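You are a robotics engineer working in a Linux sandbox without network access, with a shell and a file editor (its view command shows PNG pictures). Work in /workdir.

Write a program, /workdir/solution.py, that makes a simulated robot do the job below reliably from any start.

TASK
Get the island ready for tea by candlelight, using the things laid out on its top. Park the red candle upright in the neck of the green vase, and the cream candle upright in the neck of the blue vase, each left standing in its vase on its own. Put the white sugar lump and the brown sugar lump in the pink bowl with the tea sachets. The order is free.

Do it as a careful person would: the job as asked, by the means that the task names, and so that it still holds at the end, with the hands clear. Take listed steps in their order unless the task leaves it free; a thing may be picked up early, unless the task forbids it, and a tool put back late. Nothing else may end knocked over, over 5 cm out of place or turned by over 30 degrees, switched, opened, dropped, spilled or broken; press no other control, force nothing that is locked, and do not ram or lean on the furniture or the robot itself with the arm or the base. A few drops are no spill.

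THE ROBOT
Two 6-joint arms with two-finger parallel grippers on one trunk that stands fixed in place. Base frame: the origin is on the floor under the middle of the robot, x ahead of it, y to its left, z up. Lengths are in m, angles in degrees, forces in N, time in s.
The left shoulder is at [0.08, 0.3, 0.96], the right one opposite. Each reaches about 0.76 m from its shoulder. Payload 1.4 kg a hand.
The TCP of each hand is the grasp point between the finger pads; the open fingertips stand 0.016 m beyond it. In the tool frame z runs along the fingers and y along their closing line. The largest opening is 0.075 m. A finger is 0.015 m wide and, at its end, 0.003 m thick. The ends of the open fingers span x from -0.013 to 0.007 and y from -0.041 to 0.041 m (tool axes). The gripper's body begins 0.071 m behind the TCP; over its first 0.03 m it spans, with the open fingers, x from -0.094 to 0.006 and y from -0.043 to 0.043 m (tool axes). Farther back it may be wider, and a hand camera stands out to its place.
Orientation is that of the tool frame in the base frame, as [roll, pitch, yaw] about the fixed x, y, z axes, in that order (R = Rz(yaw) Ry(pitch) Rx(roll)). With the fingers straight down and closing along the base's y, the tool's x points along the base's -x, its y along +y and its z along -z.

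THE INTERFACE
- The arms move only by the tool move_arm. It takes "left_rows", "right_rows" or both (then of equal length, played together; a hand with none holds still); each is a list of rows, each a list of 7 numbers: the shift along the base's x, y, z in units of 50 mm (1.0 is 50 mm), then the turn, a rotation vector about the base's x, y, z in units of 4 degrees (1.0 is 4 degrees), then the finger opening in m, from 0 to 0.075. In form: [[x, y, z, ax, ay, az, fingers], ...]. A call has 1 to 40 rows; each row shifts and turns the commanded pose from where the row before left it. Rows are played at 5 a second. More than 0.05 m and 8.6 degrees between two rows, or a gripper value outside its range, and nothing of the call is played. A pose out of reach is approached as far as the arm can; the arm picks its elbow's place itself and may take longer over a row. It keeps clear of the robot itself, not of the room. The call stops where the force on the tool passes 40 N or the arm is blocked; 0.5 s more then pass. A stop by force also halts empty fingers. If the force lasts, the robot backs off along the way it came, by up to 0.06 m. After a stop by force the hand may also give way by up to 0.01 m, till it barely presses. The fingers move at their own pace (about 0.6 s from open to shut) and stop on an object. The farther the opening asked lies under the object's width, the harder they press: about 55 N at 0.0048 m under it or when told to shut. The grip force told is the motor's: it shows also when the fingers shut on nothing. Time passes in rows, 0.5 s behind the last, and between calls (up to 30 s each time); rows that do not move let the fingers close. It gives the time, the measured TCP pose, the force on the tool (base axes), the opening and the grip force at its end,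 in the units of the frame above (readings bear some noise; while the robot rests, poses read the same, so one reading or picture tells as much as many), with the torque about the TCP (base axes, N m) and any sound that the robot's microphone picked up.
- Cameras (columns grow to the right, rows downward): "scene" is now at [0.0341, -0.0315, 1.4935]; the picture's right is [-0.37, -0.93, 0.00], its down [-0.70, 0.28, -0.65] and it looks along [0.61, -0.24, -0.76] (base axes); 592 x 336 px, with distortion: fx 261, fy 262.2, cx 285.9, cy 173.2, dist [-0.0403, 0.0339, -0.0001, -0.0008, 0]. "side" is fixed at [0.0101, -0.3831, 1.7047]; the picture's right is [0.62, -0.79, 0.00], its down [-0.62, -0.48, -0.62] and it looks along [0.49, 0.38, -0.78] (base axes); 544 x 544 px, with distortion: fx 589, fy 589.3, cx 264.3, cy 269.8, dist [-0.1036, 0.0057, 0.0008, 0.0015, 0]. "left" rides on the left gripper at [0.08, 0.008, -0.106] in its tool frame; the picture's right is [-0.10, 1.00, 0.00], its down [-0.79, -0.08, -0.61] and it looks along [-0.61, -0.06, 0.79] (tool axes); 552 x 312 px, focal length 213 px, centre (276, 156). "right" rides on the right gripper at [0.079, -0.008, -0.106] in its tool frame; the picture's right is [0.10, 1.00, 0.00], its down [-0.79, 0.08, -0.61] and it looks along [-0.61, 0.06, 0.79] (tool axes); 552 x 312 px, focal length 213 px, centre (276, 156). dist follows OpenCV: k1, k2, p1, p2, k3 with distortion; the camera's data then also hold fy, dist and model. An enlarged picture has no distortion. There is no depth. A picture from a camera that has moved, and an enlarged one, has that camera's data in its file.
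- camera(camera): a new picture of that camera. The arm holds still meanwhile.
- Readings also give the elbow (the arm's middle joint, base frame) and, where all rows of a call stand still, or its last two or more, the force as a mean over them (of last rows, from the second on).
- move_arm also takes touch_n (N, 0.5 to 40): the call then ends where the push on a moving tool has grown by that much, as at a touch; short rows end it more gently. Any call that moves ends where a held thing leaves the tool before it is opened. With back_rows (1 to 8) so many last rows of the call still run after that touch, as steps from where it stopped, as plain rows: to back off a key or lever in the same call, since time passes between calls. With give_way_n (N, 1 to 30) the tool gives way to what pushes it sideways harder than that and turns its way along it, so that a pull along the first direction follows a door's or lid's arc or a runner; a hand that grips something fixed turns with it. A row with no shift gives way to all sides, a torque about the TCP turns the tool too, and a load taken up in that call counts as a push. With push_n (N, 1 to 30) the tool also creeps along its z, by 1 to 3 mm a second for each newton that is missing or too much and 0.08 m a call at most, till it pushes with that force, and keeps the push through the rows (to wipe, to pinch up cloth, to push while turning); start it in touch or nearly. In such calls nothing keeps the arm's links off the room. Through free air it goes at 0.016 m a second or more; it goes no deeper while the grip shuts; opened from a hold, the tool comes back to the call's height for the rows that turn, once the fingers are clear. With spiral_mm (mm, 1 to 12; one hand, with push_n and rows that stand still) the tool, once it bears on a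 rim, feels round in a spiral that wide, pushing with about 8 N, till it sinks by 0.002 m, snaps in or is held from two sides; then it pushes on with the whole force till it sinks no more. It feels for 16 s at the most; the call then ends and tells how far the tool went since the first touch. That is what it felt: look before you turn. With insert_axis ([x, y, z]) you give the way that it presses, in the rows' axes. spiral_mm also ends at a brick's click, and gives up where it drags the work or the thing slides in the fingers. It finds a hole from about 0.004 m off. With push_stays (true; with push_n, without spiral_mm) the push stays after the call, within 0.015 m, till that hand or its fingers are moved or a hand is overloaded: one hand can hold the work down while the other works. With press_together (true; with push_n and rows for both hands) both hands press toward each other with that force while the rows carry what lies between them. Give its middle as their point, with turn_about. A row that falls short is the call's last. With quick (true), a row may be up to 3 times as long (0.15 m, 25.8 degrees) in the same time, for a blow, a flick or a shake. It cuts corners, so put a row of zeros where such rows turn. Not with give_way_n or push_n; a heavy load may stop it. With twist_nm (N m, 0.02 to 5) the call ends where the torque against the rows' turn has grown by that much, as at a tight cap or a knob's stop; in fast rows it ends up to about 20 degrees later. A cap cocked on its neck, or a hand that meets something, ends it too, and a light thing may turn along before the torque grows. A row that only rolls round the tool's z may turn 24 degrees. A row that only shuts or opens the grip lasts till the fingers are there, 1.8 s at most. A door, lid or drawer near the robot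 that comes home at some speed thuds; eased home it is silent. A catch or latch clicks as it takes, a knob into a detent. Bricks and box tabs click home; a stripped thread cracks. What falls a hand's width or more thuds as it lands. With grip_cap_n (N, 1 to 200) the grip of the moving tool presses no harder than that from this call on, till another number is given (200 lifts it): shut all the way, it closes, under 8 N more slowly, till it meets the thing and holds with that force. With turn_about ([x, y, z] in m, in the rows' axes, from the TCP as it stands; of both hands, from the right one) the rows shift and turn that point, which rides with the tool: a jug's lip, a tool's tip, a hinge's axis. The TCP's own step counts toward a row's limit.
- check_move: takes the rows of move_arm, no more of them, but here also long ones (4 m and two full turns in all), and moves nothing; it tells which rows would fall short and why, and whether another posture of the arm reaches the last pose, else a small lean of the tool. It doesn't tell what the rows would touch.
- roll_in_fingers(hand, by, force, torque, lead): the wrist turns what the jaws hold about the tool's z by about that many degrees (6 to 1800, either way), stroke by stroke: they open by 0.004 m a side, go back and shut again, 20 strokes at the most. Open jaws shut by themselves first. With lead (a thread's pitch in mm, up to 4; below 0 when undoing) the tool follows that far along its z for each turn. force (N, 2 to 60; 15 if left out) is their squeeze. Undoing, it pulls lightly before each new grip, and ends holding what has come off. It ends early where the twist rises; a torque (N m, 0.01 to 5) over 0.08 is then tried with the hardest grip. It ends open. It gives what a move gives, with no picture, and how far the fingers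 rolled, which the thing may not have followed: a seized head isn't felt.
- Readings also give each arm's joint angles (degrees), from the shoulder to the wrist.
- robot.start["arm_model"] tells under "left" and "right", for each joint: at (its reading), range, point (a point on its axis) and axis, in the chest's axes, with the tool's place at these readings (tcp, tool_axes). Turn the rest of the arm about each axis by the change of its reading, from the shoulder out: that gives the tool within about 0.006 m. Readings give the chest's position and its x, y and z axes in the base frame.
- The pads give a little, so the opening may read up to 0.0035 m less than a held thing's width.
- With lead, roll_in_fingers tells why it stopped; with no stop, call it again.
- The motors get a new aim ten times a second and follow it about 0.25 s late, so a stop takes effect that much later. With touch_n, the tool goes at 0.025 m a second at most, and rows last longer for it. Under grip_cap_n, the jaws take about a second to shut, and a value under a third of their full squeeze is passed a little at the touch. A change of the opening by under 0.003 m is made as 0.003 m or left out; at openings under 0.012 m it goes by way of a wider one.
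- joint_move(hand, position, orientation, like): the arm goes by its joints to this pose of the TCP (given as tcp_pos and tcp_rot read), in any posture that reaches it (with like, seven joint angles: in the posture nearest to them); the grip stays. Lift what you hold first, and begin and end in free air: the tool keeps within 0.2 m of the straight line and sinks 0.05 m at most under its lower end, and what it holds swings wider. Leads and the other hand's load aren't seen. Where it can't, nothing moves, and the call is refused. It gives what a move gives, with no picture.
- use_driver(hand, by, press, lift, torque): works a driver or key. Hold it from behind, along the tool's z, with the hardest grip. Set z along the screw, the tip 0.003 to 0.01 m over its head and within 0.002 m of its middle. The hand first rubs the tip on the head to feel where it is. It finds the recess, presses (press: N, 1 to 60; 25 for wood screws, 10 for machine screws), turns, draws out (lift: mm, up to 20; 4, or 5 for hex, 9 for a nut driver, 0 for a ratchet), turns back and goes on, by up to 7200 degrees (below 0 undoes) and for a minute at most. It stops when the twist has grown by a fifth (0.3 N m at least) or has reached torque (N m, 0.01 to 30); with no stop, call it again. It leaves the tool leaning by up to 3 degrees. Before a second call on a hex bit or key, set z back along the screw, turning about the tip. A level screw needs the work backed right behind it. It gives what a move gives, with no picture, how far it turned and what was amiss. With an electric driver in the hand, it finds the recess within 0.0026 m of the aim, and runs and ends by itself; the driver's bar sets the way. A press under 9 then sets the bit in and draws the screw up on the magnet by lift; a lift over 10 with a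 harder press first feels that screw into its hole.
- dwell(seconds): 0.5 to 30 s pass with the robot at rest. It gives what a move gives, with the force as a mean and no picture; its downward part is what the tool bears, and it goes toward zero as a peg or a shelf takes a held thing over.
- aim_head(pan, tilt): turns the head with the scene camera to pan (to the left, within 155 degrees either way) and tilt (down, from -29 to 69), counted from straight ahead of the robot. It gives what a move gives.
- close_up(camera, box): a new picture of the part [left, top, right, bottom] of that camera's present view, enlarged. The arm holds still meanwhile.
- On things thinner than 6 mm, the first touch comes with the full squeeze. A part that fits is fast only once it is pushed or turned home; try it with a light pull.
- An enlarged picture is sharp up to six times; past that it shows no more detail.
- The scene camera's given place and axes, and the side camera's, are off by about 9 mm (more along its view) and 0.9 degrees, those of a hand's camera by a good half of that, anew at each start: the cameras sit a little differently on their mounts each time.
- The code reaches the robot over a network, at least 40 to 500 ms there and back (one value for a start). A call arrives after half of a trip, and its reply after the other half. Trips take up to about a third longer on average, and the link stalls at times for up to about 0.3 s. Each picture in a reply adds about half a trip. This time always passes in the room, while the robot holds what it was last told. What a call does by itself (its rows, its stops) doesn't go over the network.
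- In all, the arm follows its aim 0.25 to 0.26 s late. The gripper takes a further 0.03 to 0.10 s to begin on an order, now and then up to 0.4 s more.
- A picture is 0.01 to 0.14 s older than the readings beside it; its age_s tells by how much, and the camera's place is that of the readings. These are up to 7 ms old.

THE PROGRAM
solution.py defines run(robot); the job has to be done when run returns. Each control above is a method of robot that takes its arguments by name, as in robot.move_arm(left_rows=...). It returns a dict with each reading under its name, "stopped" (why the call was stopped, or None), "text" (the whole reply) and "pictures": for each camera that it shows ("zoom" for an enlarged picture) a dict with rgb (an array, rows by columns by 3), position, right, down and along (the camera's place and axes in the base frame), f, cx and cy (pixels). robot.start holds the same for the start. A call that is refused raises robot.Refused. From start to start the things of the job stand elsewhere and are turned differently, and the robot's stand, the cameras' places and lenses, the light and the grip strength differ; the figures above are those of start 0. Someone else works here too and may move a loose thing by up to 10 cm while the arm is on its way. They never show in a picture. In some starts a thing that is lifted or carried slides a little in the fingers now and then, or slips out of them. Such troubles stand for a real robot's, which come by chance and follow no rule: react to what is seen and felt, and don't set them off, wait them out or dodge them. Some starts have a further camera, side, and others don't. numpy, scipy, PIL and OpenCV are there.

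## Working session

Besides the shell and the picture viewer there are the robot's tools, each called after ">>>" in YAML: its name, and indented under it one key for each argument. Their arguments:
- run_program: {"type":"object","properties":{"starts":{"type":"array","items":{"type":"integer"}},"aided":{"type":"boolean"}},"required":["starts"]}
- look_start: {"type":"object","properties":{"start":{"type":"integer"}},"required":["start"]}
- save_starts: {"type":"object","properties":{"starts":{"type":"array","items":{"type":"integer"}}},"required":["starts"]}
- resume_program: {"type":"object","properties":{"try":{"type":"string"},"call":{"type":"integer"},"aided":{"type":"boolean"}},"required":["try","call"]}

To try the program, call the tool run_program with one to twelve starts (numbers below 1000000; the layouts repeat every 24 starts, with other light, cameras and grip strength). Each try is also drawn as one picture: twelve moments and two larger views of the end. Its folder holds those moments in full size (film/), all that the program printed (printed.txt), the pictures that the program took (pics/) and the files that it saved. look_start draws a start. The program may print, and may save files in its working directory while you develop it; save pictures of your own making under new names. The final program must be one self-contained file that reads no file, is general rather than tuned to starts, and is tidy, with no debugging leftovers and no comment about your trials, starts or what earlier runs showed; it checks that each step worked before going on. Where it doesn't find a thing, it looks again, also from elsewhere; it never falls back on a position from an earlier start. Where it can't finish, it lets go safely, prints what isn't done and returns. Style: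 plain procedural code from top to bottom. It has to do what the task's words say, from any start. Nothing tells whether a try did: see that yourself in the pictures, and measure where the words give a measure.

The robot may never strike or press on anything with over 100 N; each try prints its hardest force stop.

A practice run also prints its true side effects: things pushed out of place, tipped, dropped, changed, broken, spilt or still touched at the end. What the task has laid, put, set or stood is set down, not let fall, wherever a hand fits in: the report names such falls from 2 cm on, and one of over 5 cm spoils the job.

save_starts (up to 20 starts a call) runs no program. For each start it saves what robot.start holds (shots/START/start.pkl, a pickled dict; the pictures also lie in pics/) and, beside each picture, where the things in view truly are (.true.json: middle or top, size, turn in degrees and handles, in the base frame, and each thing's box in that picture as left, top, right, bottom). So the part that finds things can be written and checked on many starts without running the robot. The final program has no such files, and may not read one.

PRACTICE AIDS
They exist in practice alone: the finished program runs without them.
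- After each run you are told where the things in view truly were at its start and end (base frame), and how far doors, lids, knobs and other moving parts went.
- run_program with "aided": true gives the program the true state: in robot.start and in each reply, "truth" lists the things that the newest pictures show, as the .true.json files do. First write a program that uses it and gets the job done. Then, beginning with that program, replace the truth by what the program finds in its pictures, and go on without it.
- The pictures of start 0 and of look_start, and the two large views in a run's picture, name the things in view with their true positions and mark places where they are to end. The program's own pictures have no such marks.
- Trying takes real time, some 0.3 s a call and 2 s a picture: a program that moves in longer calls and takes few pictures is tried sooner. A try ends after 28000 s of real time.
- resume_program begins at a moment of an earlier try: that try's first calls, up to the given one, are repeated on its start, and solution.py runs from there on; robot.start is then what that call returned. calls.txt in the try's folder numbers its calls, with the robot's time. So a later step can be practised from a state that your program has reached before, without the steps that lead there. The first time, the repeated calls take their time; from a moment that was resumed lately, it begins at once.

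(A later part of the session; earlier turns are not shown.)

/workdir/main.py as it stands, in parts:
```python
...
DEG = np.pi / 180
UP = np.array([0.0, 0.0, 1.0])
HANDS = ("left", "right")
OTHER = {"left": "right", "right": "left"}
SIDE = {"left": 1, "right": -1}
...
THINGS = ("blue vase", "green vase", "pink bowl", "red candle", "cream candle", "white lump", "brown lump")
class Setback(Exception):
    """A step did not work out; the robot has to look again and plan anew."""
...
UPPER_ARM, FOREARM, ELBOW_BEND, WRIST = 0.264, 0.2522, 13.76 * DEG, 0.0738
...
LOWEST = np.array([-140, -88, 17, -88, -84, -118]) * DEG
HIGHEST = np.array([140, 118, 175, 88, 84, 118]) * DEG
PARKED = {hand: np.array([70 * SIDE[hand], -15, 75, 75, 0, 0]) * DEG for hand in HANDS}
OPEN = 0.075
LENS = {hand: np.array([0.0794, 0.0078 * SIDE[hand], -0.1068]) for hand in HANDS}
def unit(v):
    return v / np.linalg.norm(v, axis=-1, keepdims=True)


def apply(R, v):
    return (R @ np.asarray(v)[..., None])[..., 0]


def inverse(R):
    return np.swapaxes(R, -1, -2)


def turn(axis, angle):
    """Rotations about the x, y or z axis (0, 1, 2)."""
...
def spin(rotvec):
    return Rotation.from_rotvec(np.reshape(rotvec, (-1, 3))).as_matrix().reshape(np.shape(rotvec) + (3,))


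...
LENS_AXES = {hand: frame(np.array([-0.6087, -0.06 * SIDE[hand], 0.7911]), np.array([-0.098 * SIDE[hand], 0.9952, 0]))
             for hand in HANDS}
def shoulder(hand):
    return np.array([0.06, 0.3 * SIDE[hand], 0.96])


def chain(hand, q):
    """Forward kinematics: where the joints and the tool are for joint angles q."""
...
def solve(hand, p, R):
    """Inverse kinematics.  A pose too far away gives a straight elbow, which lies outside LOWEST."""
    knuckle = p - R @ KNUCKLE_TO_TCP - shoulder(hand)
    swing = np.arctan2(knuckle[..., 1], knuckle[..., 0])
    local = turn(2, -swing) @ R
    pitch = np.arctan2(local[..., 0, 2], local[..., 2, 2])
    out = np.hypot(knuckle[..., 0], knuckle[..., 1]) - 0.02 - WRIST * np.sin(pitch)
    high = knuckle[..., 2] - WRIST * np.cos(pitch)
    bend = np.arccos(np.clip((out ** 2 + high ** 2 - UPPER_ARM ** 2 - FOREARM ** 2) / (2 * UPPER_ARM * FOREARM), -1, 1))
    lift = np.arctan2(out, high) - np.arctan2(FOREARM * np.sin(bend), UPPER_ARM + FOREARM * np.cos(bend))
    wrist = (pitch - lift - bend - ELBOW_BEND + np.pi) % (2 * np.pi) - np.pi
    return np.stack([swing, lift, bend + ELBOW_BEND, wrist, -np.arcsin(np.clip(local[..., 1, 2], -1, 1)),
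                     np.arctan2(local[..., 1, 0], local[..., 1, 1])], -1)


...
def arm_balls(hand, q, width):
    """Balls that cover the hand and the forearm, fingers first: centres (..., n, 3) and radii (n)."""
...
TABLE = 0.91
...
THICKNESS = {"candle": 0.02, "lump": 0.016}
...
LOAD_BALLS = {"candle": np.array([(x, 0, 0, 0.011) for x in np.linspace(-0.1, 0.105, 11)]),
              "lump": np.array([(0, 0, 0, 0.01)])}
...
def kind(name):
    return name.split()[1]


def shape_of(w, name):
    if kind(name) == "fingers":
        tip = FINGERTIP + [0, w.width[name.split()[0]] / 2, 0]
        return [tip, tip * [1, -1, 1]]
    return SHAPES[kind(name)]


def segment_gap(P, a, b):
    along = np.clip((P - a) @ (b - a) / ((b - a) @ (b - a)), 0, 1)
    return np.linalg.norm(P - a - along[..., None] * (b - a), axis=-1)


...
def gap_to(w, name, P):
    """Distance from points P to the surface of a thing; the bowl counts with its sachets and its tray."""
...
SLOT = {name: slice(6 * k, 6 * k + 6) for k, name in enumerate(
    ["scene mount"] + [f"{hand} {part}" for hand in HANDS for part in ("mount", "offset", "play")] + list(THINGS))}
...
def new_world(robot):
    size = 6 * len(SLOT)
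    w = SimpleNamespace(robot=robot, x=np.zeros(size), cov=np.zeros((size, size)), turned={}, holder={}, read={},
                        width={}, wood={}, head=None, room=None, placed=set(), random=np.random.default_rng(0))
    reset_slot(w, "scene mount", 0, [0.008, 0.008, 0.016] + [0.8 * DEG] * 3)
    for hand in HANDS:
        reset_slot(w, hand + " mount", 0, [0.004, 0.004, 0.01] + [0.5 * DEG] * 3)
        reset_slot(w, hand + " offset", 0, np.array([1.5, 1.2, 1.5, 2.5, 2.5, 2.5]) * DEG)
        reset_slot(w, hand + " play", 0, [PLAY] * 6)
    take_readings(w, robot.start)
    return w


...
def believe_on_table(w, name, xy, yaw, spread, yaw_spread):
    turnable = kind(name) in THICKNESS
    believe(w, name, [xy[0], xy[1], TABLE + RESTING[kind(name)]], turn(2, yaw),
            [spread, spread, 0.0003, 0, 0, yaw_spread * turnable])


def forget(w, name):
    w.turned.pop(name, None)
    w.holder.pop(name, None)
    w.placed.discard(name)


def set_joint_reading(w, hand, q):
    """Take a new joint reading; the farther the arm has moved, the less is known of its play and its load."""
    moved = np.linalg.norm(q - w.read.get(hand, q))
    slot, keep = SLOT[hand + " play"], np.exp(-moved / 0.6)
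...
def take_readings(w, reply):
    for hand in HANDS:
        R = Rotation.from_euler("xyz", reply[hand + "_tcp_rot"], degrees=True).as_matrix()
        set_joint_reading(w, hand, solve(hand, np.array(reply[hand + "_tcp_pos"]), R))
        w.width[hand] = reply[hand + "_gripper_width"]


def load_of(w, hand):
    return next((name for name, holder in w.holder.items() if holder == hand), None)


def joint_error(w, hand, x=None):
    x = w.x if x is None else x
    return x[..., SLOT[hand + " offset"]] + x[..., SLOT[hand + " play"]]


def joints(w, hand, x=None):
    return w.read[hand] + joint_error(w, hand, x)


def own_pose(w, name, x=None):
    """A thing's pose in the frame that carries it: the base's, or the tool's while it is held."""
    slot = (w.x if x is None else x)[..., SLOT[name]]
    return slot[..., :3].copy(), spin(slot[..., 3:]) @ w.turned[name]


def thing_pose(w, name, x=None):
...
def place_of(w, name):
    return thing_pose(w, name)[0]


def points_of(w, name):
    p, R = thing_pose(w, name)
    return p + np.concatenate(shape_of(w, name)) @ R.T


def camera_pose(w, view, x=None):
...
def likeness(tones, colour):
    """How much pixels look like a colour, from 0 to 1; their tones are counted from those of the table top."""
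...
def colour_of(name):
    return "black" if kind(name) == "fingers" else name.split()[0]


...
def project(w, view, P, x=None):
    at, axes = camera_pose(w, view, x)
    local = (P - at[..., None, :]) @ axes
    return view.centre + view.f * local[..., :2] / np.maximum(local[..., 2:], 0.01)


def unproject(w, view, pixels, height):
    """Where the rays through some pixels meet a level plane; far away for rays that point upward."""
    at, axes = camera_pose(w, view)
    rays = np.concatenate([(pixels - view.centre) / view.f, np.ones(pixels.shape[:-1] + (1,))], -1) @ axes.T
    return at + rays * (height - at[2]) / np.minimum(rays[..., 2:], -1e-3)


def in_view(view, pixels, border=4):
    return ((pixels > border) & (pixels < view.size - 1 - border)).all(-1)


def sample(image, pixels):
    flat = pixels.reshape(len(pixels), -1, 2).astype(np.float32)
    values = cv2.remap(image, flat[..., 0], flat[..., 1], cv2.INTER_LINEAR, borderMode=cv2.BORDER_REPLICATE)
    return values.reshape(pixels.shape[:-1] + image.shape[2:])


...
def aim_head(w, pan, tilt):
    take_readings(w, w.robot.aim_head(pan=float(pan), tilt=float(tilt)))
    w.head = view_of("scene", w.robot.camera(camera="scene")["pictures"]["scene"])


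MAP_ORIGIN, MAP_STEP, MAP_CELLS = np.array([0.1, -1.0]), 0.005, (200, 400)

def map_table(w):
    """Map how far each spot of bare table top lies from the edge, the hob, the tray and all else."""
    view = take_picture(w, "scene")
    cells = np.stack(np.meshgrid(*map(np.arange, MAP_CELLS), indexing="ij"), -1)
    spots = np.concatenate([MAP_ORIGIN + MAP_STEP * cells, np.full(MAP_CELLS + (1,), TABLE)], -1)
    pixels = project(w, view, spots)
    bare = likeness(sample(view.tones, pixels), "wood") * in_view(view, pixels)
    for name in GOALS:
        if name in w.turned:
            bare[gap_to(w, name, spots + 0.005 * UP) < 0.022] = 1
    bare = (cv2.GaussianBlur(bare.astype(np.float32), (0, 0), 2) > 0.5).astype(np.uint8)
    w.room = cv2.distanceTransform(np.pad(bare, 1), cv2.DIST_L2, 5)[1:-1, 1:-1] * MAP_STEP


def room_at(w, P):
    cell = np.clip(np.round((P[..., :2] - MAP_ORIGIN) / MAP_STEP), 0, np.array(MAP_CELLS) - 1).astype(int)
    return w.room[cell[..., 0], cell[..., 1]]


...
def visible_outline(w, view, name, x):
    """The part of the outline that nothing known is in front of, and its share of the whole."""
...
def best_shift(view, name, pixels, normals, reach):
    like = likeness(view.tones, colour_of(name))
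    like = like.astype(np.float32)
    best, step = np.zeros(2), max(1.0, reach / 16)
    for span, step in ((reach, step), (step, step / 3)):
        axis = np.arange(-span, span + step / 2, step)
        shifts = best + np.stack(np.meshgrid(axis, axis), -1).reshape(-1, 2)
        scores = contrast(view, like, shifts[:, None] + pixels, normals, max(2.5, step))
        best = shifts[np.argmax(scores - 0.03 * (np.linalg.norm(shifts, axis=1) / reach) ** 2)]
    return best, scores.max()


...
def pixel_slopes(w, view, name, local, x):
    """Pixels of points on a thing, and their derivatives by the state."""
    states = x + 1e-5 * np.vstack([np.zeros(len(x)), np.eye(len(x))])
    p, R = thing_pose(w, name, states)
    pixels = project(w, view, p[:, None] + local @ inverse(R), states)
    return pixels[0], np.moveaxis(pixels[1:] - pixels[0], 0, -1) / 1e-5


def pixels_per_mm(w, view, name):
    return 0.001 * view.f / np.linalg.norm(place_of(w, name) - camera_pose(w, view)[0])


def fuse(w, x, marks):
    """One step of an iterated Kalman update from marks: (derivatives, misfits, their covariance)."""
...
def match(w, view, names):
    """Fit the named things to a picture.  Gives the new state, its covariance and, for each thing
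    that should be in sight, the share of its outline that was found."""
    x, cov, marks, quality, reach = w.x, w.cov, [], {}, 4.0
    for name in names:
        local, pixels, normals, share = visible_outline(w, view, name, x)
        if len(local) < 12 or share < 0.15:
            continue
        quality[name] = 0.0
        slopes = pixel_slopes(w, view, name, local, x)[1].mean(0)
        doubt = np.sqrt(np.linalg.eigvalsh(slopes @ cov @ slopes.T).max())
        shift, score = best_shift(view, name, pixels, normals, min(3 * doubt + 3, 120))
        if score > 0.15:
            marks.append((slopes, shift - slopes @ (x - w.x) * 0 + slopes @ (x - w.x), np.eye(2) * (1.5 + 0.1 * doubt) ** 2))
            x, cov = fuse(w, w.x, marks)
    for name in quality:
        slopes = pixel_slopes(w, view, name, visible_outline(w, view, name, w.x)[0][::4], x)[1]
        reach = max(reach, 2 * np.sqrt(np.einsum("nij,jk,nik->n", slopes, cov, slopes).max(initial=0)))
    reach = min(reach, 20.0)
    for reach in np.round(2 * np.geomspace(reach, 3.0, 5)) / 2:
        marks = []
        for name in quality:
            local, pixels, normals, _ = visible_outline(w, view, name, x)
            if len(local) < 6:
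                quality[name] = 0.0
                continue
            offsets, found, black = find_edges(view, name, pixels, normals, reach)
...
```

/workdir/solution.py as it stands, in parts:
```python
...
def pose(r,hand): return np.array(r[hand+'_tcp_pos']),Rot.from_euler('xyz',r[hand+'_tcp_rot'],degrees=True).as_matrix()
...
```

```bash
cd /workdir && python3 - <<'E'
import re
s=open('main.py').read()

s=s.replace('''    """Inverse kinematics.  A pose too far away gives a straight elbow, which lies outside LOWEST."""''','''    """Inverse kinematics.  A pose too far away gives an overstretched elbow, which lies outside LOWEST."""''')
s=s.replace('''    bend = np.arccos(np.clip((out ** 2 + high ** 2 - UPPER_ARM ** 2 - FOREARM ** 2) / (2 * UPPER_ARM * FOREARM), -1, 1))
''','''    cosine = (out ** 2 + high ** 2 - UPPER_ARM ** 2 - FOREARM ** 2) / (2 * UPPER_ARM * FOREARM)
    bend = np.arccos(np.clip(cosine, -1, 1)) - np.clip(cosine - 1, 0, 2)
''')
s=s.replace('''    like = likeness(view.tones, colour_of(name))
    like = like.astype(np.float32)
''','''    like = likeness(view.tones, colour_of(name))
''')
s=s.replace("shift - slopes @ (x - w.x) * 0 + slopes @ (x - w.x)","shift + slopes @ (x - w.x)")
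s=s.replace('''    for name in quality:
        slopes = pixel_slopes(w, view, name, visible_outline(w, view, name, w.x)[0][::4], x)[1]
        reach = max(reach, 2 * np.sqrt(np.einsum("nij,jk,nik->n", slopes, cov, slopes).max(initial=0)))
''','''    for slopes in sights:
        reach = max(reach, 2 * np.sqrt(((slopes @ cov) * slopes).sum((1, 2)).max()))
''')
s=s.replace('''    x, cov, marks, quality, reach = w.x, w.cov, [], {}, 4.0''','''    x, cov, marks, sights, quality, reach = w.x, w.cov, [], [], {}, 4.0''')
s=s.replace('''        slopes = pixel_slopes(w, view, name, local, x)[1].mean(0)
''','''        sights.append(pixel_slopes(w, view, name, local, x)[1])
        slopes = sights[-1].mean(0)
''')
s=s.replace('''width={}, wood={}, head=None, room=None, placed=set(), random=np.random.default_rng(0))''','''width={}, grip=dict.fromkeys(HANDS, OPEN), wood={}, head=None, room=None, last_seen={},
                        placed=set(), random=np.random.default_rng(0))''')
s=s.replace('''def forget(w, name):
    w.turned.pop(name, None)
    w.holder.pop(name, None)
    w.placed.discard(name)
''','''def forget(w, name):
    del w.turned[name], w.holder[name]
    w.placed.discard(name)


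def lose(w, name):
    w.last_seen[name] = place_of(w, name)
    forget(w, name)
''')
old=s[s.index('def map_table(w):'):s.index('def room_at(w, P):')]
new='''def silhouettes(w, view):
    """The pixels that the known things take up."""
    mask = np.zeros(view.size[::-1], np.uint8)
    for name in w.turned:
        p, R = thing_pose(w, name)
        for piece in shape_of(w, name):
            pixels = project(w, view, p + piece @ R.T)
            if abs(pixels).max() < 3000:
                cv2.fillConvexPoly(mask, cv2.convexHull(pixels.round().astype(np.int32)), 1)
    return cv2.dilate(mask, np.ones((5, 5), np.uint8)) > 0


def map_table(w):
    """Map how far each spot of the wooden top lies from its edge, the hob, the tray and anything unknown."""
    view = take_picture(w, "scene")
    cells = np.stack(np.meshgrid(*map(np.arange, MAP_CELLS), indexing="ij"), -1)
    pixels = project(w, view, np.concatenate([MAP_ORIGIN + MAP_STEP * cells, np.full(MAP_CELLS + (1,), TABLE)], -1))
    wood = likeness(sample(view.tones, pixels), "wood") * in_view(view, pixels)
    wood = (cv2.GaussianBlur(wood.astype(np.float32), (0, 0), 1.5) > 0.5).astype(np.uint8)
    shaded = sample(silhouettes(w, view).astype(np.uint8), pixels)
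    disc = cv2.getStructuringElement(cv2.MORPH_ELLIPSE, (11, 11))
    bare = cv2.morphologyEx(cv2.morphologyEx(wood | shaded, cv2.MORPH_CLOSE, disc), cv2.MORPH_OPEN, disc)
    _, labels, stats, _ = cv2.connectedComponentsWithStats(bare)
    bare = (labels == 1 + stats[1:, cv2.CC_STAT_AREA].argmax()).astype(np.uint8)
    bare &= cv2.fillConvexPoly(np.zeros_like(bare), cv2.convexHull(cv2.findNonZero(bare & wood)), 1)
    w.room = cv2.distanceTransform(np.pad(bare, 1), cv2.DIST_L2, 5)[1:-1, 1:-1] * MAP_STEP


'''
s=s.replace(old,new)
s+='''

# ---------------------------------------------------------------- keeping clear

def minimise(w, cost, low, high, count=300, rounds=8, first=()):
    """An evolutionary search for the numbers between low and high that cost least: gives them and their cost."""
    low, high = np.array(low, float), np.array(high, float)
    trials = np.vstack([*first, w.random.uniform(low, high, (4 * count, len(low)))])
    costs = cost(trials)
    for step in np.geomspace(0.12, 0.01, rounds):
        best = np.argsort(costs)[:count // 15]
        parents = trials[w.random.choice(best, count)]
        children = np.clip(parents + step * (high - low) * w.random.normal(size=parents.shape), low, high)
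        trials, costs = np.vstack([trials[best], children]), np.r_[costs[best], cost(children)]
    return trials[costs.argmin()], costs.min()


def shortfall(have, need):
    """A cost that is 0 where there is all that is needed, and 1 where there is nothing."""
    return (np.maximum(need - have, 0) / need) ** 2


def strain(w, hand, q):
    read = q - joint_error(w, hand)
    return shortfall(np.minimum(read - LOWEST, HIGHEST - read).min(-1), 8 * DEG)


def things_gap(w, P, skip=()):
    """Distance from points to the robot's trunk and the things that stand about."""
    gap = np.hypot(P[..., 0], P[..., 1]) - 0.13
    for name in w.turned:
        if name not in skip and w.holder[name] is None:
            gap = np.minimum(gap, gap_to(w, name, P))
    return gap


def arm_gap(w, hand, P):
    """Distance from points to an arm as it stands."""
    arm = chain(hand, joints(w, hand))
    palm = arm.p + arm.R @ [-0.04, 0, -0.075]
    bones = [(arm.root, arm.elbow, 0.08), (arm.elbow, arm.wrist, 0.07), (arm.wrist, arm.knuckle, 0.08),
             (arm.knuckle, palm, 0.07), (palm, arm.p, 0.05), (palm, arm.p + arm.R @ LENS[hand], 0.04)]
    return np.min([segment_gap(P, a, b) - radius for a, b, radius in bones], 0)


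def load_balls(name, p, R):
    balls = LOAD_BALLS[kind(name)]
    return p[..., None, :] + balls[:, :3] @ inverse(R), balls[:, 3]


def clearance(w, hand, q):
    """How far an arm at joint angles q, with what it holds, stays from the table, the things and the other arm."""
    centres, radii = arm_balls(hand, q, w.width[hand])
    load = load_of(w, hand)
    if load:
        arm, (p, R) = chain(hand, q), own_pose(w, load)
        more = load_balls(load, arm.p + arm.R @ p, arm.R @ R)
        centres, radii = np.concatenate([centres, more[0]], -2), np.r_[radii, more[1]]
    gap = np.minimum(things_gap(w, centres), np.minimum(centres[..., 2] - TABLE, arm_gap(w, OTHER[hand], centres)))
    return (gap - radii).min(-1)


def route(w, hand, goal, margin):
    """A smooth path of joint angles that keeps a margin where its ends allow, and a load low over the table."""
    start, load = joints(w, hand), load_of(w, hand)
    ends = clearance(w, hand, np.array([start, goal]))
    span = min(1.0, 0.25 + abs(goal - start).max())

    def paths(bends, count):
        t = np.linspace(0, 1, count)[:, None]
        return start + t * (goal - start) + np.sin(np.pi * t * [1, 2, 3]) / [1, 2, 4] @ bends.reshape(-1, 3, 6)

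    def lack(q):
        steps = np.linalg.norm(np.diff(q, axis=1, prepend=q[:, :1]) * [0.5, 0.45, 0.4, 0.25, 0.2, 0.1], axis=-1)
        gone = np.cumsum(steps, 1)
        need = np.minimum(margin, np.minimum(ends[0] + 0.2 * gone, ends[1] + 0.2 * (gone[:, -1:] - gone)))
        return (need - clearance(w, hand, q)) / np.maximum(need, 0.01), gone[:, -1]

    def cost(bends):
        q = paths(bends, 26)
        short, length = lack(q)
        short = np.maximum(short, 0) ** 2 + np.maximum(strain(w, hand, q) - strain(w, hand, q[:, [0, -1]]).max(), 0)
        total = 3 * short.max(1) + 10 * short.mean(1) + 0.3 * length
        if load:
            arm = chain(hand, q)
            at = arm.p + arm.R @ own_pose(w, load)[0]
            total += (2 * (at[..., 2] - TABLE) + 0.5 * shortfall(room_at(w, at), 0.07)).mean(1)
        return total

    best = np.zeros(18)
    if not load and lack(paths(best, 60))[0].max() < 0.05:
        return paths(best, 60)[0]
    for count, width in ((90, 0.4), (150, 0.8), (300, 0.8)):
        best = minimise(w, cost, [-width * span] * 18, [width * span] * 18, count, 10, [best])[0]
        q = paths(best, 90)
        if lack(q)[0].max() < 0.45 and strain(w, hand, q).max() < max(1, strain(w, hand, q[0, 0]) + 0.1):
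            return q[0]
    raise Setback(f"the {hand} arm finds no free way")


# ---------------------------------------------------------------- moving

def play(w, hand, rows, **options):
    """Play rows of shifts and turns, then let the arm come to rest, and check that all went well."""
    rows = [[*map(float, row), w.grip[hand]] for row in [*rows, np.zeros(6), np.zeros(6)]]
    for first in range(0, len(rows), 40):
        reply = w.robot.move_arm(**{hand + "_rows": rows[first:first + 40]}, **options)
        take_readings(w, reply)
        load = load_of(w, hand)
        if load and w.width[hand] < 0.006:
            lose(w, load)
            raise Setback(f"the {load} has slipped out of the fingers")
        if reply["stopped"]:
            raise Setback(f"the {hand} arm was stopped: {reply['stopped']}")


def follow(w, hand, path, pace=1.0, **options):
    """Move along a path of true joint angles that begins where the arm is, starting and ending gently."""
    path = path - joint_error(w, hand)
    arm = chain(hand, path)
    turned = Rotation.from_matrix(arm.R[1:] @ inverse(arm.R[:-1])).magnitude()
    effort = np.max([np.linalg.norm(np.diff(arm.p, axis=0), axis=1) / 0.035, turned / (7 * DEG),
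                     abs(np.diff(path, axis=0)).max(1) / (6 * DEG)], 0)
    effort = np.r_[0, np.cumsum(effort + 1e-9)]
    t = np.linspace(0, 1, int(1.5 * effort[-1] / pace) + 2)
    arm = chain(hand, np.stack([np.interp(t * t * (3 - 2 * t) * effort[-1], effort, joint) for joint in path.T], -1))
    turns = Rotation.from_matrix(arm.R[1:] @ inverse(arm.R[:-1])).as_rotvec()
    play(w, hand, np.hstack([np.diff(arm.p, axis=0) / 0.05, turns / (4 * DEG)]), **options)


def travel(w, hand, goal, margin=0.04):
    if abs(goal - joints(w, hand)).max() > 0.5 * DEG:
        follow(w, hand, route(w, hand, goal, margin), 0.6 if load_of(w, hand) else 1.0)


def park(w, hand):
    if abs(PARKED[hand] - joints(w, hand)).max() > 10 * DEG and not load_of(w, hand):
        travel(w, hand, PARKED[hand])


def glide(w, hand, p, R, **options):
    """Move the tool slowly along a straight line to a true pose."""
    arm, t = chain(hand, joints(w, hand)), np.linspace(0, 1, 12)[:, None]
    path = solve(hand, arm.p + t * (p - arm.p), spin(t * Rotation.from_matrix(R @ arm.R.T).as_rotvec()) @ arm.R)
    if strain(w, hand, path[-1]) > 2:
        raise Setback(f"the {hand} arm cannot reach that far")
    follow(w, hand, path, 0.35, **options)


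def set_fingers(w, hand, width, **options):
    w.grip[hand] = width
    play(w, hand, [np.zeros(6)] * 3, **options)


def viewpoint(w, hand, spot, distance, wish, aim=(0, -0.35, 1)):
    """Joint angles at which a hand's camera has a free view of a spot; wish(q, eye) is a further cost."""
    def cost(q):
        arm = chain(hand, q)
        eye = arm.p + arm.R @ LENS[hand]
        sight = apply(inverse(arm.R @ LENS_AXES[hand]), spot - eye)
        way = spot + np.linspace(0.2, 1, 12)[:, None] * (eye - spot)[:, None]
        blocked = shortfall(np.minimum(things_gap(w, way), arm_gap(w, OTHER[hand], way) + 0.02).min(1), 0.015)
        return (10 * (1 - unit(sight) @ unit(np.array(aim))) + 0.5 * np.log(np.linalg.norm(sight, axis=1) / distance) ** 2
                + 8 * shortfall(clearance(w, hand, q), 0.07) + strain(w, hand, q) + 0.1 * blocked + wish(q, eye))

    q = minimise(w, cost, LOWEST, HIGHEST, rounds=12)[0]
    if clearance(w, hand, q) < 0.04:
        raise Setback(f"the {hand} hand finds no place to look from")
    return q


# ---------------------------------------------------------------- finding things

MIDDLE = {"vase": 0.07, "bowl": 0.06, "candle": 0.01, "lump": 0.007}
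SILHOUETTE = {"vase": 0.0095, "bowl": 0.015, "candle": 0.0033, "lump": 0.00035}
LOOKALIKE_TURNS = {"vase": [0], "bowl": [0], "candle": [0, np.pi], "lump": [0, 30 * DEG, 60 * DEG]}


def candidates(w, view, name):
    """Blobs that have a thing's colour and about its size, the likeliest first: their pixel, place and yaw."""
    mask = (likeness(view.tones, colour_of(name)) > 0.5) & ~silhouettes(w, view)
    _, labels, stats, middles = cv2.connectedComponentsWithStats(mask.astype(np.uint8))
    height, (eye, axes) = TABLE + MIDDLE[kind(name)], camera_pose(w, view)
    spots = unproject(w, view, middles, height)
    areas = stats[:, cv2.CC_STAT_AREA] * ((spots - eye) @ axes[:, 2]) ** 3 / np.linalg.norm(spots - eye, axis=1) / view.f ** 2
    misfits = abs(np.log(areas / SILHOUETTE[kind(name)]))
    likely = (misfits < 1.2) & (spots[:, 0] > 0.25) & (np.hypot(spots[:, 0], spots[:, 1]) < 1.15)
    if kind(name) in THICKNESS:
        likely &= room_at(w, spots) > 0
    blobs = []
    for k in sorted(np.flatnonzero(likely[1:]) + 1, key=lambda k: misfits[k]):
        patch = unproject(w, view, np.argwhere(labels == k)[:, ::-1], height)[:, :2]
        longest = np.linalg.svd(patch - patch.mean(0), full_matrices=False)[2][0]
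        blobs.append((middles[k], spots[k], np.arctan2(longest[1], longest[0])))
    return blobs


def find_in(w, view, name):
    """Take a close look at each candidate in a picture, till the thing's outline fits one of them."""
    for pixel, spot, yaw in candidates(w, view, name)[:4]:
        believe_on_table(w, name, spot, yaw, 0.2, 20 * DEG if kind(name) == "lump" else 5 * DEG)
        slopes = pixel_slopes(w, view, name, np.zeros((1, 3)), w.x)[1][0]
        doubt = (4 if kind(name) == "lump" else 15) * pixels_per_mm(w, view, name)
        w.x, w.cov = fuse(w, w.x, [(slopes, np.zeros(2), doubt ** 2 * np.eye(2))])
        close, fits = take_picture(w, view.camera, points_of(w, name), 12), []
        for extra in LOOKALIKE_TURNS[kind(name)]:
            w.turned[name] = turn(2, yaw + extra)
            x, cov, quality = match(w, close, [name])
            fits.append((quality.get(name, 0), x, cov, w.turned[name]))
        best = max(fits, key=lambda fit: fit[0])
        if best[0] > 0.55:
            w.x, w.cov, w.turned[name] = best[1:]
            return True
        forget(w, name)
    return False


def square(middle, half):
    return np.array([(middle[0] + dx, middle[1] + dy, TABLE + dz)
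                     for dx in (-half, half) for dy in (-half, half) for dz in (0, 0.05)])


def search_pictures(w, name):
    """Pictures in which a lost thing may show: from the head first, then from the hands."""
    if name in w.last_seen:
        yield take_picture(w, "scene", square(w.last_seen[name], 0.13))
    for hand in HANDS:
        park(w, hand)
    yield take_picture(w, "scene")
    middle = w.last_seen.get(name, work_middle(w))
    tiles = [np.array([x, y, TABLE]) for x in (0.44, 0.68) for y in np.arange(-0.6, 0.61, 0.24)]
    tiles.sort(key=lambda tile: np.linalg.norm(tile - middle))
    for tile in tiles:
        if w.room is None or room_at(w, square(tile, 0.08)).max() > 0:
            yield take_picture(w, "scene", square(tile, 0.13))
    for tile in tiles[:5]:
        hand = "left" if tile[1] > 0 else "right"
        if not load_of(w, hand):
            travel(w, hand, viewpoint(w, hand, tile, 0.35, lambda q, eye: 0.5 * np.linalg.norm((eye - tile)[:, :2], axis=1)))
            yield look(w, hand)
            park(w, hand)


def work_middle(w):
    places = [place_of(w, name) for name in w.turned if kind(name) == "vase"]
    return np.mean(places, 0) if places else np.array([0.55, 0, TABLE])


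def find(w, name):
    return any(find_in(w, view, name) for view in search_pictures(w, name))


def look(w, camera, points=None):
    """Take a picture and learn from all that it shows.  The view tells what was seen and what was missed."""
    view = take_picture(w, camera, points)
    view.seen, view.missed = observe(w, view, THINGS)
    return view


def survey(w):
    """Turn the head to the things, map the table and find them all."""
    aim_head(w, 0, 45)
    for name in THINGS[:2]:
        find(w, name)
    middle = work_middle(w)
    aim_head(w, np.arctan2(middle[1], middle[0]) / DEG, 45)
    for name in THINGS[:3]:
        if name not in w.turned:
            find(w, name)
    map_table(w)
    for name in THINGS[3:]:
        find(w, name)


def calibrate(w, hand):
    """Fit a hand's camera to its fingertips, then the arm's joints to views of the things from several postures."""
    spots = np.array([(x, y, TABLE) for x in np.arange(0.35, 0.7, 0.02) for y in np.arange(-0.6, 0.6, 0.02)])
    free = np.minimum(np.minimum(room_at(w, spots), things_gap(w, spots)), 0.1)
    spot = spots[np.argmax(free - 0.1 * np.linalg.norm(spots - shoulder(hand), axis=1))]
    travel(w, hand, viewpoint(w, hand, spot, 0.24, lambda q, eye: 0.1 * q[:, 5] ** 2, aim=(0, -0.08, 1)), 0.06)
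    for width in (0.035, 0.055):
        set_fingers(w, hand, width)
        observe(w, take_picture(w, hand, points_of(w, hand + " fingers"), 20), [hand + " fingers"])
    set_fingers(w, hand, OPEN)
    for wrist in ((0, 0), (25, 65), (-25, 0), (0, -65)):
        def wish(q, eye):
            return 0.4 * ((q[:, 4:] - np.array(wrist) * DEG * SIDE[hand]) ** 2).sum(1)
        travel(w, hand, viewpoint(w, hand, work_middle(w) + 0.03 * UP, 0.33, wish), 0.06)
        look(w, hand)
    park(w, hand)


def get_ready(w):
    for hand in HANDS:
        arm = chain(hand, joints(w, hand))
        glide(w, hand, arm.p + max(0, TABLE + 0.11 - arm.p[2]) * UP, arm.R)
        park(w, hand)
    survey(w)
    for hand in HANDS:
        calibrate(w, hand)


def run(robot):
    w = new_world(robot)
    get_ready(w)
'''
open('main.py','w').write(s)
E
cat > dev/debug.py <<'E'


# ================================================================ DEV HOOK (not part of the final program)
import pickle as _pickle, time as _time, traceback as _tb
np.set_printoptions(precision=1, suppress=True, linewidth=200)
_D = SimpleNamespace(log=None, n=0, truth=[], calls=0, t=0, w=None, last=None, pics=[])
def _log(*a):
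    if _D.log is None: _D.log = open('log.txt', 'w')
    print(f'[c{_D.calls} t{_D.t:.0f} cpu{_time.process_time():.0f}]', *a, file=_D.log, flush=True)
class _Robot:
    def __init__(s, r): s._r = r; s.start = r.start; s.Refused = r.Refused
    def __getattr__(s, k):
        f = getattr(s._r, k)
        def g(**kw):
            rep = f(**kw); _D.calls += 1; _D.t = rep.get('t', _D.t); _D.last = rep
            if rep.get('truth'): _D.truth = rep['truth']
            if k == 'move_arm':
                h = 'left' if 'left_rows' in kw else 'right'
                _log('   move', h, len(kw[h + '_rows']), 'q', rep[h + '_joint angles'], 'F', rep[h + '_contact_force'], 'w', rep[h + '_gripper_width'], rep[h + '_finger_force'], rep['stopped'] or '', {a: rep[a] for a in rep if 'sound' in a or 'heard' in a} or '')
            return rep
        return g
def _truth_of(w, name):
    key = {'vase': 'vase', 'bowl': 'tea bowl', 'candle': 'dinner candle', 'lump': 'brown sugar lump' if name[0] == 'b' else 'sugar lump'}[kind(name)]
    tr = _D.truth['things'] if isinstance(_D.truth, dict) else _D.truth
    c = [t for t in tr if t['name'] == key and 'centre' in t]
    if not c: return None
    p = place_of(w, name)
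    return min(c, key=lambda t: np.linalg.norm(np.array(t['centre'][:2]) - p[:2]))
def _err(w, name):
    if kind(name) == 'fingers' or name not in w.turned: return ''
    t = _truth_of(w, name)
    p, R = thing_pose(w, name)
    if t is None: return f'at {p*1000}'
    e = (p - t['centre']) * 1000
    if kind(name) in ('vase', 'bowl'): return f'e{e[:2]}'
    yaw = np.degrees(np.arctan2(R[1, 0], R[0, 0])); m = 90 if kind(name) == 'lump' else 360
    return f"e{e} yaw{(yaw - t.get('yaw', 0) + m / 2) % m - m / 2:.0f}" + (f" tilt est{np.degrees(np.arcsin(R[2,0])):.1f} true{t.get('tilt')}" if kind(name) == 'candle' and (t.get('tilt') or w.holder[name]) else '')
_take_picture, _view_of = take_picture, view_of
def view_of(camera, picture):
    v = _view_of(camera, picture); v.rgb = picture['rgb']; v.picture = picture; return v
def take_picture(w, camera, points=None, margin=8):
    v = _take_picture(w, camera, points, margin); _D.n += 1; v.n = _D.n
    cv2.imwrite(f'v{v.n:03d}_{camera}.jpg', v.rgb[..., ::-1])
    if _SAVE:
        st = {k: x for k, x in vars(w).items() if k not in ('robot', 'room', 'head')}
        _pickle.dump((st, v.camera, v.picture, w.wood.get(camera), _D.truth), open(f'v{v.n:03d}.pkl', 'wb'))
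    return v
def _draw(w, view, good, bad):
    im = view.rgb[..., ::-1].copy()
    for names, col in ((good, (0, 255, 0)), (bad, (255, 0, 255))):
        for name in names:
            if name in w.turned or kind(name) == 'fingers':
                for u in visible_outline(w, view, name, w.x)[1]: im[int(round(u[1])), int(round(u[0]))] = col
    cv2.imwrite(f'v{view.n:03d}_{view.camera}.jpg', im, [cv2.IMWRITE_JPEG_QUALITY, 95])
_match, _observe, _find_in, _map_table, _route, _new_world = match, observe, find_in, map_table, route, new_world
def match(w, view, names):
    r = _match(w, view, names); _D.q = r[2]; _D.qs.update({k: v for k, v in r[2].items()}); _D.view = view
    if len(names) == 1: _D.tried.append((view.n, round(float(r[2].get(names[0], -1)), 2)))
    return r
_D.qs = {}; _D.tried = []
def observe(w, view, names, *a, **k):
    _D.qs = {}
    seen, missed = _observe(w, view, names, *a, **k)
    _log(f'v{view.n} {view.camera} f{view.f:.0f}', '; '.join(f"{n} {_D.qs[n]:.2f} {_err(w, n)}" for n in seen), ('MISSED ' + '; '.join(f'{n} {_D.qs.get(n,-1):.2f}' for n in missed)) if missed else '')
    _draw(w, view, seen, missed)
    return seen, missed
def find_in(w, view, name, *a, **k):
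    _D.tried = []
    ok = _find_in(w, view, name, *a, **k)
    _log(f'find {name} in v{view.n}', ok, _D.tried, _err(w, name))
    if ok: _draw(w, _D.view, [name], [])
    return ok
def map_table(w):
    _map_table(w); cv2.imwrite('room.png', np.clip(w.room * 1500 + 60 * (w.room > 0), 0, 255).astype(np.uint8)[::-1, ::-1]); np.save('room.npy', w.room)
def route(w, hand, goal, margin):
    t = _time.process_time(); q = _route(w, hand, goal, margin); c = clearance(w, hand, q)
    _log(f'route {hand} to', np.degrees(goal), 'clear', c[::len(c) // 8] * 1000, f'min {c.min()*1000:.0f} cpu {_time.process_time() - t:.1f}')
    return q
def new_world(robot):
    _D.w = _new_world(robot); return _D.w
def _state(w):
    sd = np.sqrt(np.diag(w.cov))
    for k in SLOT:
        if kind(k) in ('mount', 'offset'):
            u = np.array([1000] * 3 + [1 / DEG] * 3) if kind(k) == 'mount' else 1 / DEG
            _log(k, w.x[SLOT[k]] * u, '+-', sd[SLOT[k]] * u)
def _wrap(fn):
    f = globals().get(fn)
    if f is None: return
    def g(w, *a, **k):
        _log('>>', fn, *[x for x in a if isinstance(x, str)])
        r = f(w, *a, **k)
        if fn in ('calibrate',): _state(w)
        return r
    globals()[fn] = g
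for _fn in ('calibrate', 'survey', 'fetch', 'pick', 'deliver', 'set_down', 'put_in_bowl', 'stand_in_vase', 'review'): _wrap(_fn)
_print = print
def print(*a, **k):
    if 'file' not in k: _log('PRINT', *a)
    _print(*a, **k)
_SAVE = True
_run = run
def run(robot):
    try:
        _run(_Robot(robot))
    except BaseException:
        _log(_tb.format_exc()); raise
    finally:
        if _D.w is not None: _state(_D.w)
        _print('calls', _D.calls, 'pics', _D.n, 't', _D.t, 'cpu', round(_time.process_time()))
E
cat > dev/build.sh <<'E'
#!/bin/sh
cd /workdir && cat main.py dev/debug.py "$@" > solution.py && python3 -c "import ast;ast.parse(open('solution.py').read())" && wc -l main.py
E
chmod +x dev/build.sh && dev/build.sh
```

```text
947 main.py
```

>>> run_program:
  starts: [0]
  aided: true

```text
start 0: the program ran to its end; ended at 441 s after 220 calls; force stops 0; side effects: vase tipped; vase was pushed out of place; picture: runs/006_start0/film.png
truly, at the start (base frame, m): dinner candle middle [0.495, -0.14, 0.92], turned -180.0 degrees; dinner candle middle [0.495, -0.06, 0.92], turned -180.0 degrees; vase top [0.55, 0.04, 0.914], turned -180.0 degrees; sugar lump middle [0.485, 0.054, 0.917], turned 90.0 degrees; tea bowl middle [0.768, -0.105, 0.955], turned 180.0 degrees; brown sugar lump middle [0.383, -0.27, 0.917], turned -94.0 degrees; vase middle [0.55, -0.25, 0.99], turned -180.0 degrees; vase middle [0.55, 0.04, 0.99], turned -180.0 degrees; near island cupboard door middle [0.375, -0.175, 0.508], turned to 0.0 degrees (shut 0.0, open 100.0)
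truly, at the end (base frame, m): dinner candle middle [0.494, -0.113, 0.92], turned -168.0 degrees; vase top [0.549, -0.209, 0.952], turned 165.0 degrees; dinner candle middle [0.496, -0.054, 0.921], turned -179.0 degrees; vase top [0.55, 0.04, 0.914], turned -180.0 degrees; sugar lump middle [0.485, 0.054, 0.917], turned 90.0 degrees; tea bowl middle [0.768, -0.105, 0.955], turned 180.0 degrees; brown sugar lump middle [0.383, -0.27, 0.917], turned -94.0 degrees
truly, parts that move: near island cupboard door turns from 0 (shut) to 100 (open) degrees: 0 at the start, 0 to 0 on the way, 0 at the end; rear left hob knob turns from 0 (shut) to 150 (open) degrees: 0 at the start, 0 to 0 on the way, 0 at the end
calls 220 pics 141 t 441.1 cpu 15
```

```bash
cd /workdir/runs/006_start0 && ls | head -20 && grep -v '   move' log.txt | cut -c1-260 | head -120
```

```text
calls.txt
film
film.png
log.txt
pics
printed.txt
room.npy
room.png
solution.py
v001.pkl
v001_scene.jpg
v002.pkl
v002_scene.jpg
v003.pkl
v003_scene.jpg
v004.pkl
v004_scene.jpg
v005.pkl
v005_scene.jpg
v006.pkl
[c1 t5 cpu1] route left to [ 70. -15.  75.  75.   0.   0.] clear [ 84.9 106.2 127.7 149.3 142.4 126.9 108.1  86.6  63.5] min 53 cpu 0.0
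[c3 t15 cpu1] route right to [-70. -15.  75.  75.   0.   0.] clear [ 92.  106.7 120.6 113.3 104.4  94.2  82.9  70.9  58.6] min 53 cpu 0.0
[c4 t20 cpu1] >> survey
[c8 t21 cpu1] find blue vase in v1 False [(2, 0.52)] 
[c11 t21 cpu1] find blue vase in v3 False [(4, 0.0), (5, 0.51)] 
[c14 t21 cpu1] find blue vase in v6 False [(7, 0.01), (8, 0.51)] 
[c16 t21 cpu1] find blue vase in v9 False [(10, 0.52)] 
[c18 t21 cpu1] find blue vase in v11 False [(12, 0.45)] 
[c20 t21 cpu1] find blue vase in v13 False [(14, 0.02)] 
[c21 t21 cpu1] find blue vase in v15 False [] 
[c22 t21 cpu1] find blue vase in v16 False [] 
[c23 t21 cpu1] find blue vase in v17 False [] 
[c25 t21 cpu2] find blue vase in v18 False [(19, 0.06)] 
[c26 t21 cpu2] find blue vase in v20 False [] 
[c27 t21 cpu2] find blue vase in v21 False [] 
[c29 t21 cpu2] find blue vase in v22 False [(23, 0.07)] 
[c29 t21 cpu2] route right to [  7.6   2.8  86.2  74.5 -17.6 107.7] clear [ 56.4  68.3  80.3  91.5 101.2 108.8 114.  116.4 115.8] min 56 cpu 0.0
[c31 t32 cpu2] v24 right f213  
[c31 t32 cpu2] find blue vase in v24 False [] 
[c31 t32 cpu2] route right to [-70. -15.  75.  75.   0.   0.] clear [114.6 116.5 115.2 111.  104.1  94.8  83.7  71.3  58.7] min 53 cpu 0.0
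[c32 t38 cpu2] route left to [-46.9  10.2  81.4  75.4 -21.7  85.4] clear [ 54.1  71.7  88.5 102.4 111.4 114.6 111.4 101.7  85.9] min 54 cpu 0.0
[c35 t48 cpu2] v25 left f213  
[c36 t48 cpu2] find blue vase in v25 False [(26, 0.1)] 
[c36 t48 cpu2] route left to [ 70. -15.  75.  75.   0.   0.] clear [ 79.   96.6 108.4 113.9 113.  106.1  94.   78.2  60.7] min 53 cpu 0.0
[c38 t59 cpu2] route right to [  31.9   44.    29.5   77.8   25.8 -100.4] clear [ 51.5  84.9 114.9 138.6 154.  160.  156.1 142.1 118.3] min 51 cpu 0.0
[c41 t69 cpu2] v27 right f213  
[c41 t69 cpu2] find blue vase in v27 False [] 
[c41 t69 cpu2] route right to [-70. -15.  75.  75.   0.   0.] clear [108.3 136.5 155.  163.4 161.5 149.8 129.2 101.1  68.1] min 53 cpu 0.0
[c43 t78 cpu2] route left to [-29.7  37.7  46.3  64.9 -20.9 105.9] clear [ 53.7  83.9 111.4 133.3 147.9 154.2 151.6 139.7 118.7] min 54 cpu 0.0
[c46 t88 cpu2] v28 left f213  
[c47 t88 cpu2] find blue vase in v28 False [(29, 0.18)] 
[c47 t88 cpu2] route left to [ 70. -15.  75.  75.   0.   0.] clear [107.5 132.  147.6 154.1 151.5 140.2 121.2  95.9  66.5] min 53 cpu 0.0
[c49 t98 cpu3] route right to [ 15.8  -2.4  88.8  78.1  22.9 -99. ] clear [ 55.7  65.4  75.7  85.7  94.6 102.  107.3 110.4 111. ] min 56 cpu 0.0
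[c52 t108 cpu3] v30 right f213  
[c53 t108 cpu3] find blue vase in v30 False [(31, 0.22)] 
[c53 t108 cpu3] route right to [-70. -15.  75.  75.   0.   0.] clear [110.4 111.  108.9 104.4  97.5  88.9  78.8  68.1  57.6] min 53 cpu 0.0
[c56 t117 cpu3] find green vase in v32 False [(33, 0.45)] 
[c58 t117 cpu3] find green vase in v34 False [(35, 0.45)] 
[c59 t117 cpu3] find green vase in v36 False [] 
[c61 t117 cpu3] find green vase in v37 False [(38, 0.48)] 
[c62 t117 cpu3] find green vase in v39 False [] 
[c64 t117 cpu3] find green vase in v40 False [(41, 0.43)] 
[c65 t117 cpu3] find green vase in v42 False [] 
[c67 t117 cpu3] find green vase in v43 False [(44, 0.49)] 
[c68 t117 cpu3] find green vase in v45 False [] 
[c69 t117 cpu3] find green vase in v46 False [] 
[c70 t117 cpu3] find green vase in v47 False [] 
[c71 t117 cpu3] find green vase in v48 False [] 
[c72 t117 cpu3] find green vase in v49 False [] 
[c72 t117 cpu3] route right to [  42.1    8.9   80.6   77.3   18.1 -109.2] clear [ 53.6  70.2  86.6 100.3 109.9 114.2 112.8 105.4  92.2] min 54 cpu 0.0
[c75 t130 cpu3] v50 right f213  
[c75 t130 cpu3] find green vase in v50 False [] 
[c75 t130 cpu3] route right to [-70. -15.  75.  75.   0.   0.] clear [ 85.  100.5 110.4 114.3 112.4 104.9  92.8  77.3  60.4] min 53 cpu 0.0
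[c77 t141 cpu4] route left to [-39.7  -3.5  90.5  70.9 -14.4 108.8] clear [ 52.3  63.2  75.3  87.1  97.4 105.4 110.5 112.4 111.1] min 52 cpu 0.0
[c80 t152 cpu4] v51 left f213  
[c81 t152 cpu4] find green vase in v51 False [(52, 0.28)] 
[c81 t152 cpu4] route left to [ 70. -15.  75.  75.   0.   0.] clear [ 98.7 112.1 111.7 108.  101.4  92.1  81.   69.1  57.7] min 53 cpu 0.0
[c83 t163 cpu4] route right to [  8.7  38.4  40.3  69.6 -10.1  73.7] clear [ 53.9  83.8 111.8 136.1 155.6 169.3 176.7 158.3 136.5] min 54 cpu 0.0
[c85 t170 cpu4] v53 right f213  
[c86 t170 cpu4] find green vase in v53 False [(54, 0.06)] 
[c86 t170 cpu4] route right to [-70. -15.  75.  75.   0.   0.] clear [135.  157.1 176.7 172.2 161.2 144.2 122.   95.5  66.3] min 53 cpu 0.0
[c87 t177 cpu4] route left to [-31.2  29.1  60.6  56.6 -23.8 109.3] clear [ 52.9  79.2 103.3 122.7 135.6 141.  138.2 126.9 107.2] min 53 cpu 0.0
[c90 t187 cpu4] v55 left f213  
[c90 t187 cpu4] find green vase in v55 False [] 
[c90 t187 cpu4] route left to [ 70. -15.  75.  75.   0.   0.] clear [ 96.6 119.6 134.4 140.7 138.8 129.1 112.4  90.3  64.7] min 53 cpu 0.0
[c92 t196 cpu4] route right to [  9.1  -3.7  95.7  71.4  15.6 -98.9] clear [ 51.9  61.6  71.9  81.9  91.1  98.9 105.  109.1 111. ] min 52 cpu 0.0
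[c94 t205 cpu4] v56 right f213  
[c95 t205 cpu4] find green vase in v56 False [(57, 0.14)] 
[c95 t205 cpu4] route right to [-70. -15.  75.  75.   0.   0.] clear [111.  109.9 106.6 101.3  94.3  85.9  76.5  66.7  57.2] min 53 cpu 0.0
[c100 t215 cpu4] find blue vase in v58 False [(59, 0.53)] 
[c103 t215 cpu5] find blue vase in v60 False [(61, 0.01), (62, 0.52)] 
[c106 t215 cpu5] find blue vase in v63 False [(64, 0.01), (65, 0.52)] 
[c108 t215 cpu5] find blue vase in v66 False [(67, 0.52)] 
[c110 t215 cpu5] find blue vase in v68 False [(69, 0.43)] 
[c112 t215 cpu5] find blue vase in v70 False [(71, 0.03)] 
[c113 t215 cpu5] find blue vase in v72 False [] 
[c114 t215 cpu5] find blue vase in v73 False [] 
[c115 t215 cpu5] find blue vase in v74 False [] 
[c117 t215 cpu5] find blue vase in v75 False [(76, 0.03)] 
[c118 t215 cpu5] find blue vase in v77 False [] 
[c119 t215 cpu5] find blue vase in v78 False [] 
[c121 t215 cpu5] find blue vase in v79 False [(80, 0.1)] 
[c121 t215 cpu5] route right to [ -5.4   1.9  92.3  74.  -32.9 107.2] clear [ 52.2  64.1  76.   87.4  97.7 106.4 113.3 118.1 120.7] min 52 cpu 0.0
[c123 t225 cpu5] v81 right f213  
[c123 t225 cpu5] find blue vase in v81 False [] 
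[c123 t225 cpu5] route right to [-70. -15.  75.  75.   0.   0.] clear [120.5 119.1 115.3 109.4 101.6  92.1  81.5  70.   58.3] min 53 cpu 0.0
[c124 t232 cpu6] route left to [ -4.  -10.2 102.1  64.2  20.8 -86.7] clear [ 51.8  58.1  65.3  73.   80.9  88.4  95.4 101.6 106.8] min 52 cpu 0.0
[c126 t237 cpu6] v82 left f213  
[c127 t237 cpu6] find blue vase in v82 False [(83, 0.39)] 
[c127 t237 cpu6] route left to [ 70. -15.  75.  75.   0.   0.] clear [108.8 103.8  97.9  91.2  84.   76.5  69.   61.9  55.7] min 53 cpu 0.0
[c128 t243 cpu6] route right to [ 36.4  22.6  84.5  33.4  34.9 -87.4] clear [ 54.3  78.   99.7 116.8 127.7 131.3 126.9 114.3  93.5] min 54 cpu 0.0
[c130 t252 cpu6] v84 right f213  
[c131 t252 cpu6] find blue vase in v84 False [(85, 0.0)] 
[c131 t252 cpu6] route right to [-70. -15.  75.  75.   0.   0.] clear [ 82.7 106.3 121.9 129.4 128.9 120.8 106.2  86.3  63.4] min 53 cpu 0.0
[c132 t260 cpu6] route left to [-33.6  29.9  58.9  57.9 -28.2  82.9] clear [ 54.1  80.6 104.8 123.8 136.2 140.6 136.5 123.6 102.1] min 54 cpu 0.0
[c134 t269 cpu6] v86 left f213  
[c135 t269 cpu6] find blue vase in v86 False [(87, 0.24)] 
[c135 t269 cpu6] route left to [ 70. -15.  75.  75.   0.   0.] clear [ 90.3 115.2 131.6 139.3 138.3 129.2 112.8  90.6  64.8] min 53 cpu 0.0
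[c136 t278 cpu6] route right to [-33.2  -5.1  91.5  79.2 -22.6 108.9] clear [ 50.8  58.2  65.6  73.   80.3  87.2  93.8  99.9 105.4] min 51 cpu 0.0
[c138 t284 cpu6] v88 right f213  
[c138 t284 cpu6] find blue vase in v88 False [] 
[c138 t284 cpu6] route right to [-70. -15.  75.  75.   0.   0.] clear [105.9 101.   95.6  89.7  83.4  76.7  70.   63.1  56.3] min 53 cpu 0.0
[c141 t291 cpu6] find green vase in v89 False [(90, 0.02)] 
[c143 t291 cpu6] find green vase in v91 False [(92, 0.02)] 
[c144 t291 cpu6] find green vase in v93 False [] 
[c146 t291 cpu7] find green vase in v94 False [(95, 0.02)] 
[c147 t291 cpu7] find green vase in v96 False [] 
[c149 t291 cpu7] find green vase in v97 False [(98, 0.14)] 
[c150 t291 cpu7] find green vase in v99 False [] 
[c152 t291 cpu7] find green vase in v100 False [(101, 0.14)] 
[c153 t291 cpu7] find green vase in v102 False [] 
[c154 t291 cpu7] find green vase in v103 False [] 
[c155 t291 cpu7] find green vase in v104 False [] 
[c156 t291 cpu7] find green vase in v105 False [] 
[c157 t291 cpu7] find green vase in v106 False [] 
[c157 t291 cpu7] route right to [  6.5   7.   80.6  75.8 -18.5  90.3] clear [ 53.   67.6  81.9  94.9 106.  114.5 120.1 122.3 121.1] min 53 cpu 0.0
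[c159 t299 cpu7] v107 right f213  
[c160 t299 cpu7] find green vase in v107 False [(108, 0.02)] 
[c160 t299 cpu7] route right to [-70. -15.  75.  75.   0.   0.] clear [119.  121.9 121.2 117.1 109.9  99.9  87.7  73.9  59.5] min 53 cpu 0.0
[c161 t305 cpu7] route left to [   4.9   -1.4   92.    74.6   32.2 -108.2] clear [ 53.2  63.3  73.5  83.4  92.5 100.4 106.9 111.6 114.5] min 53 cpu 0.0
```

View /workdir/runs/006_start0/film.png

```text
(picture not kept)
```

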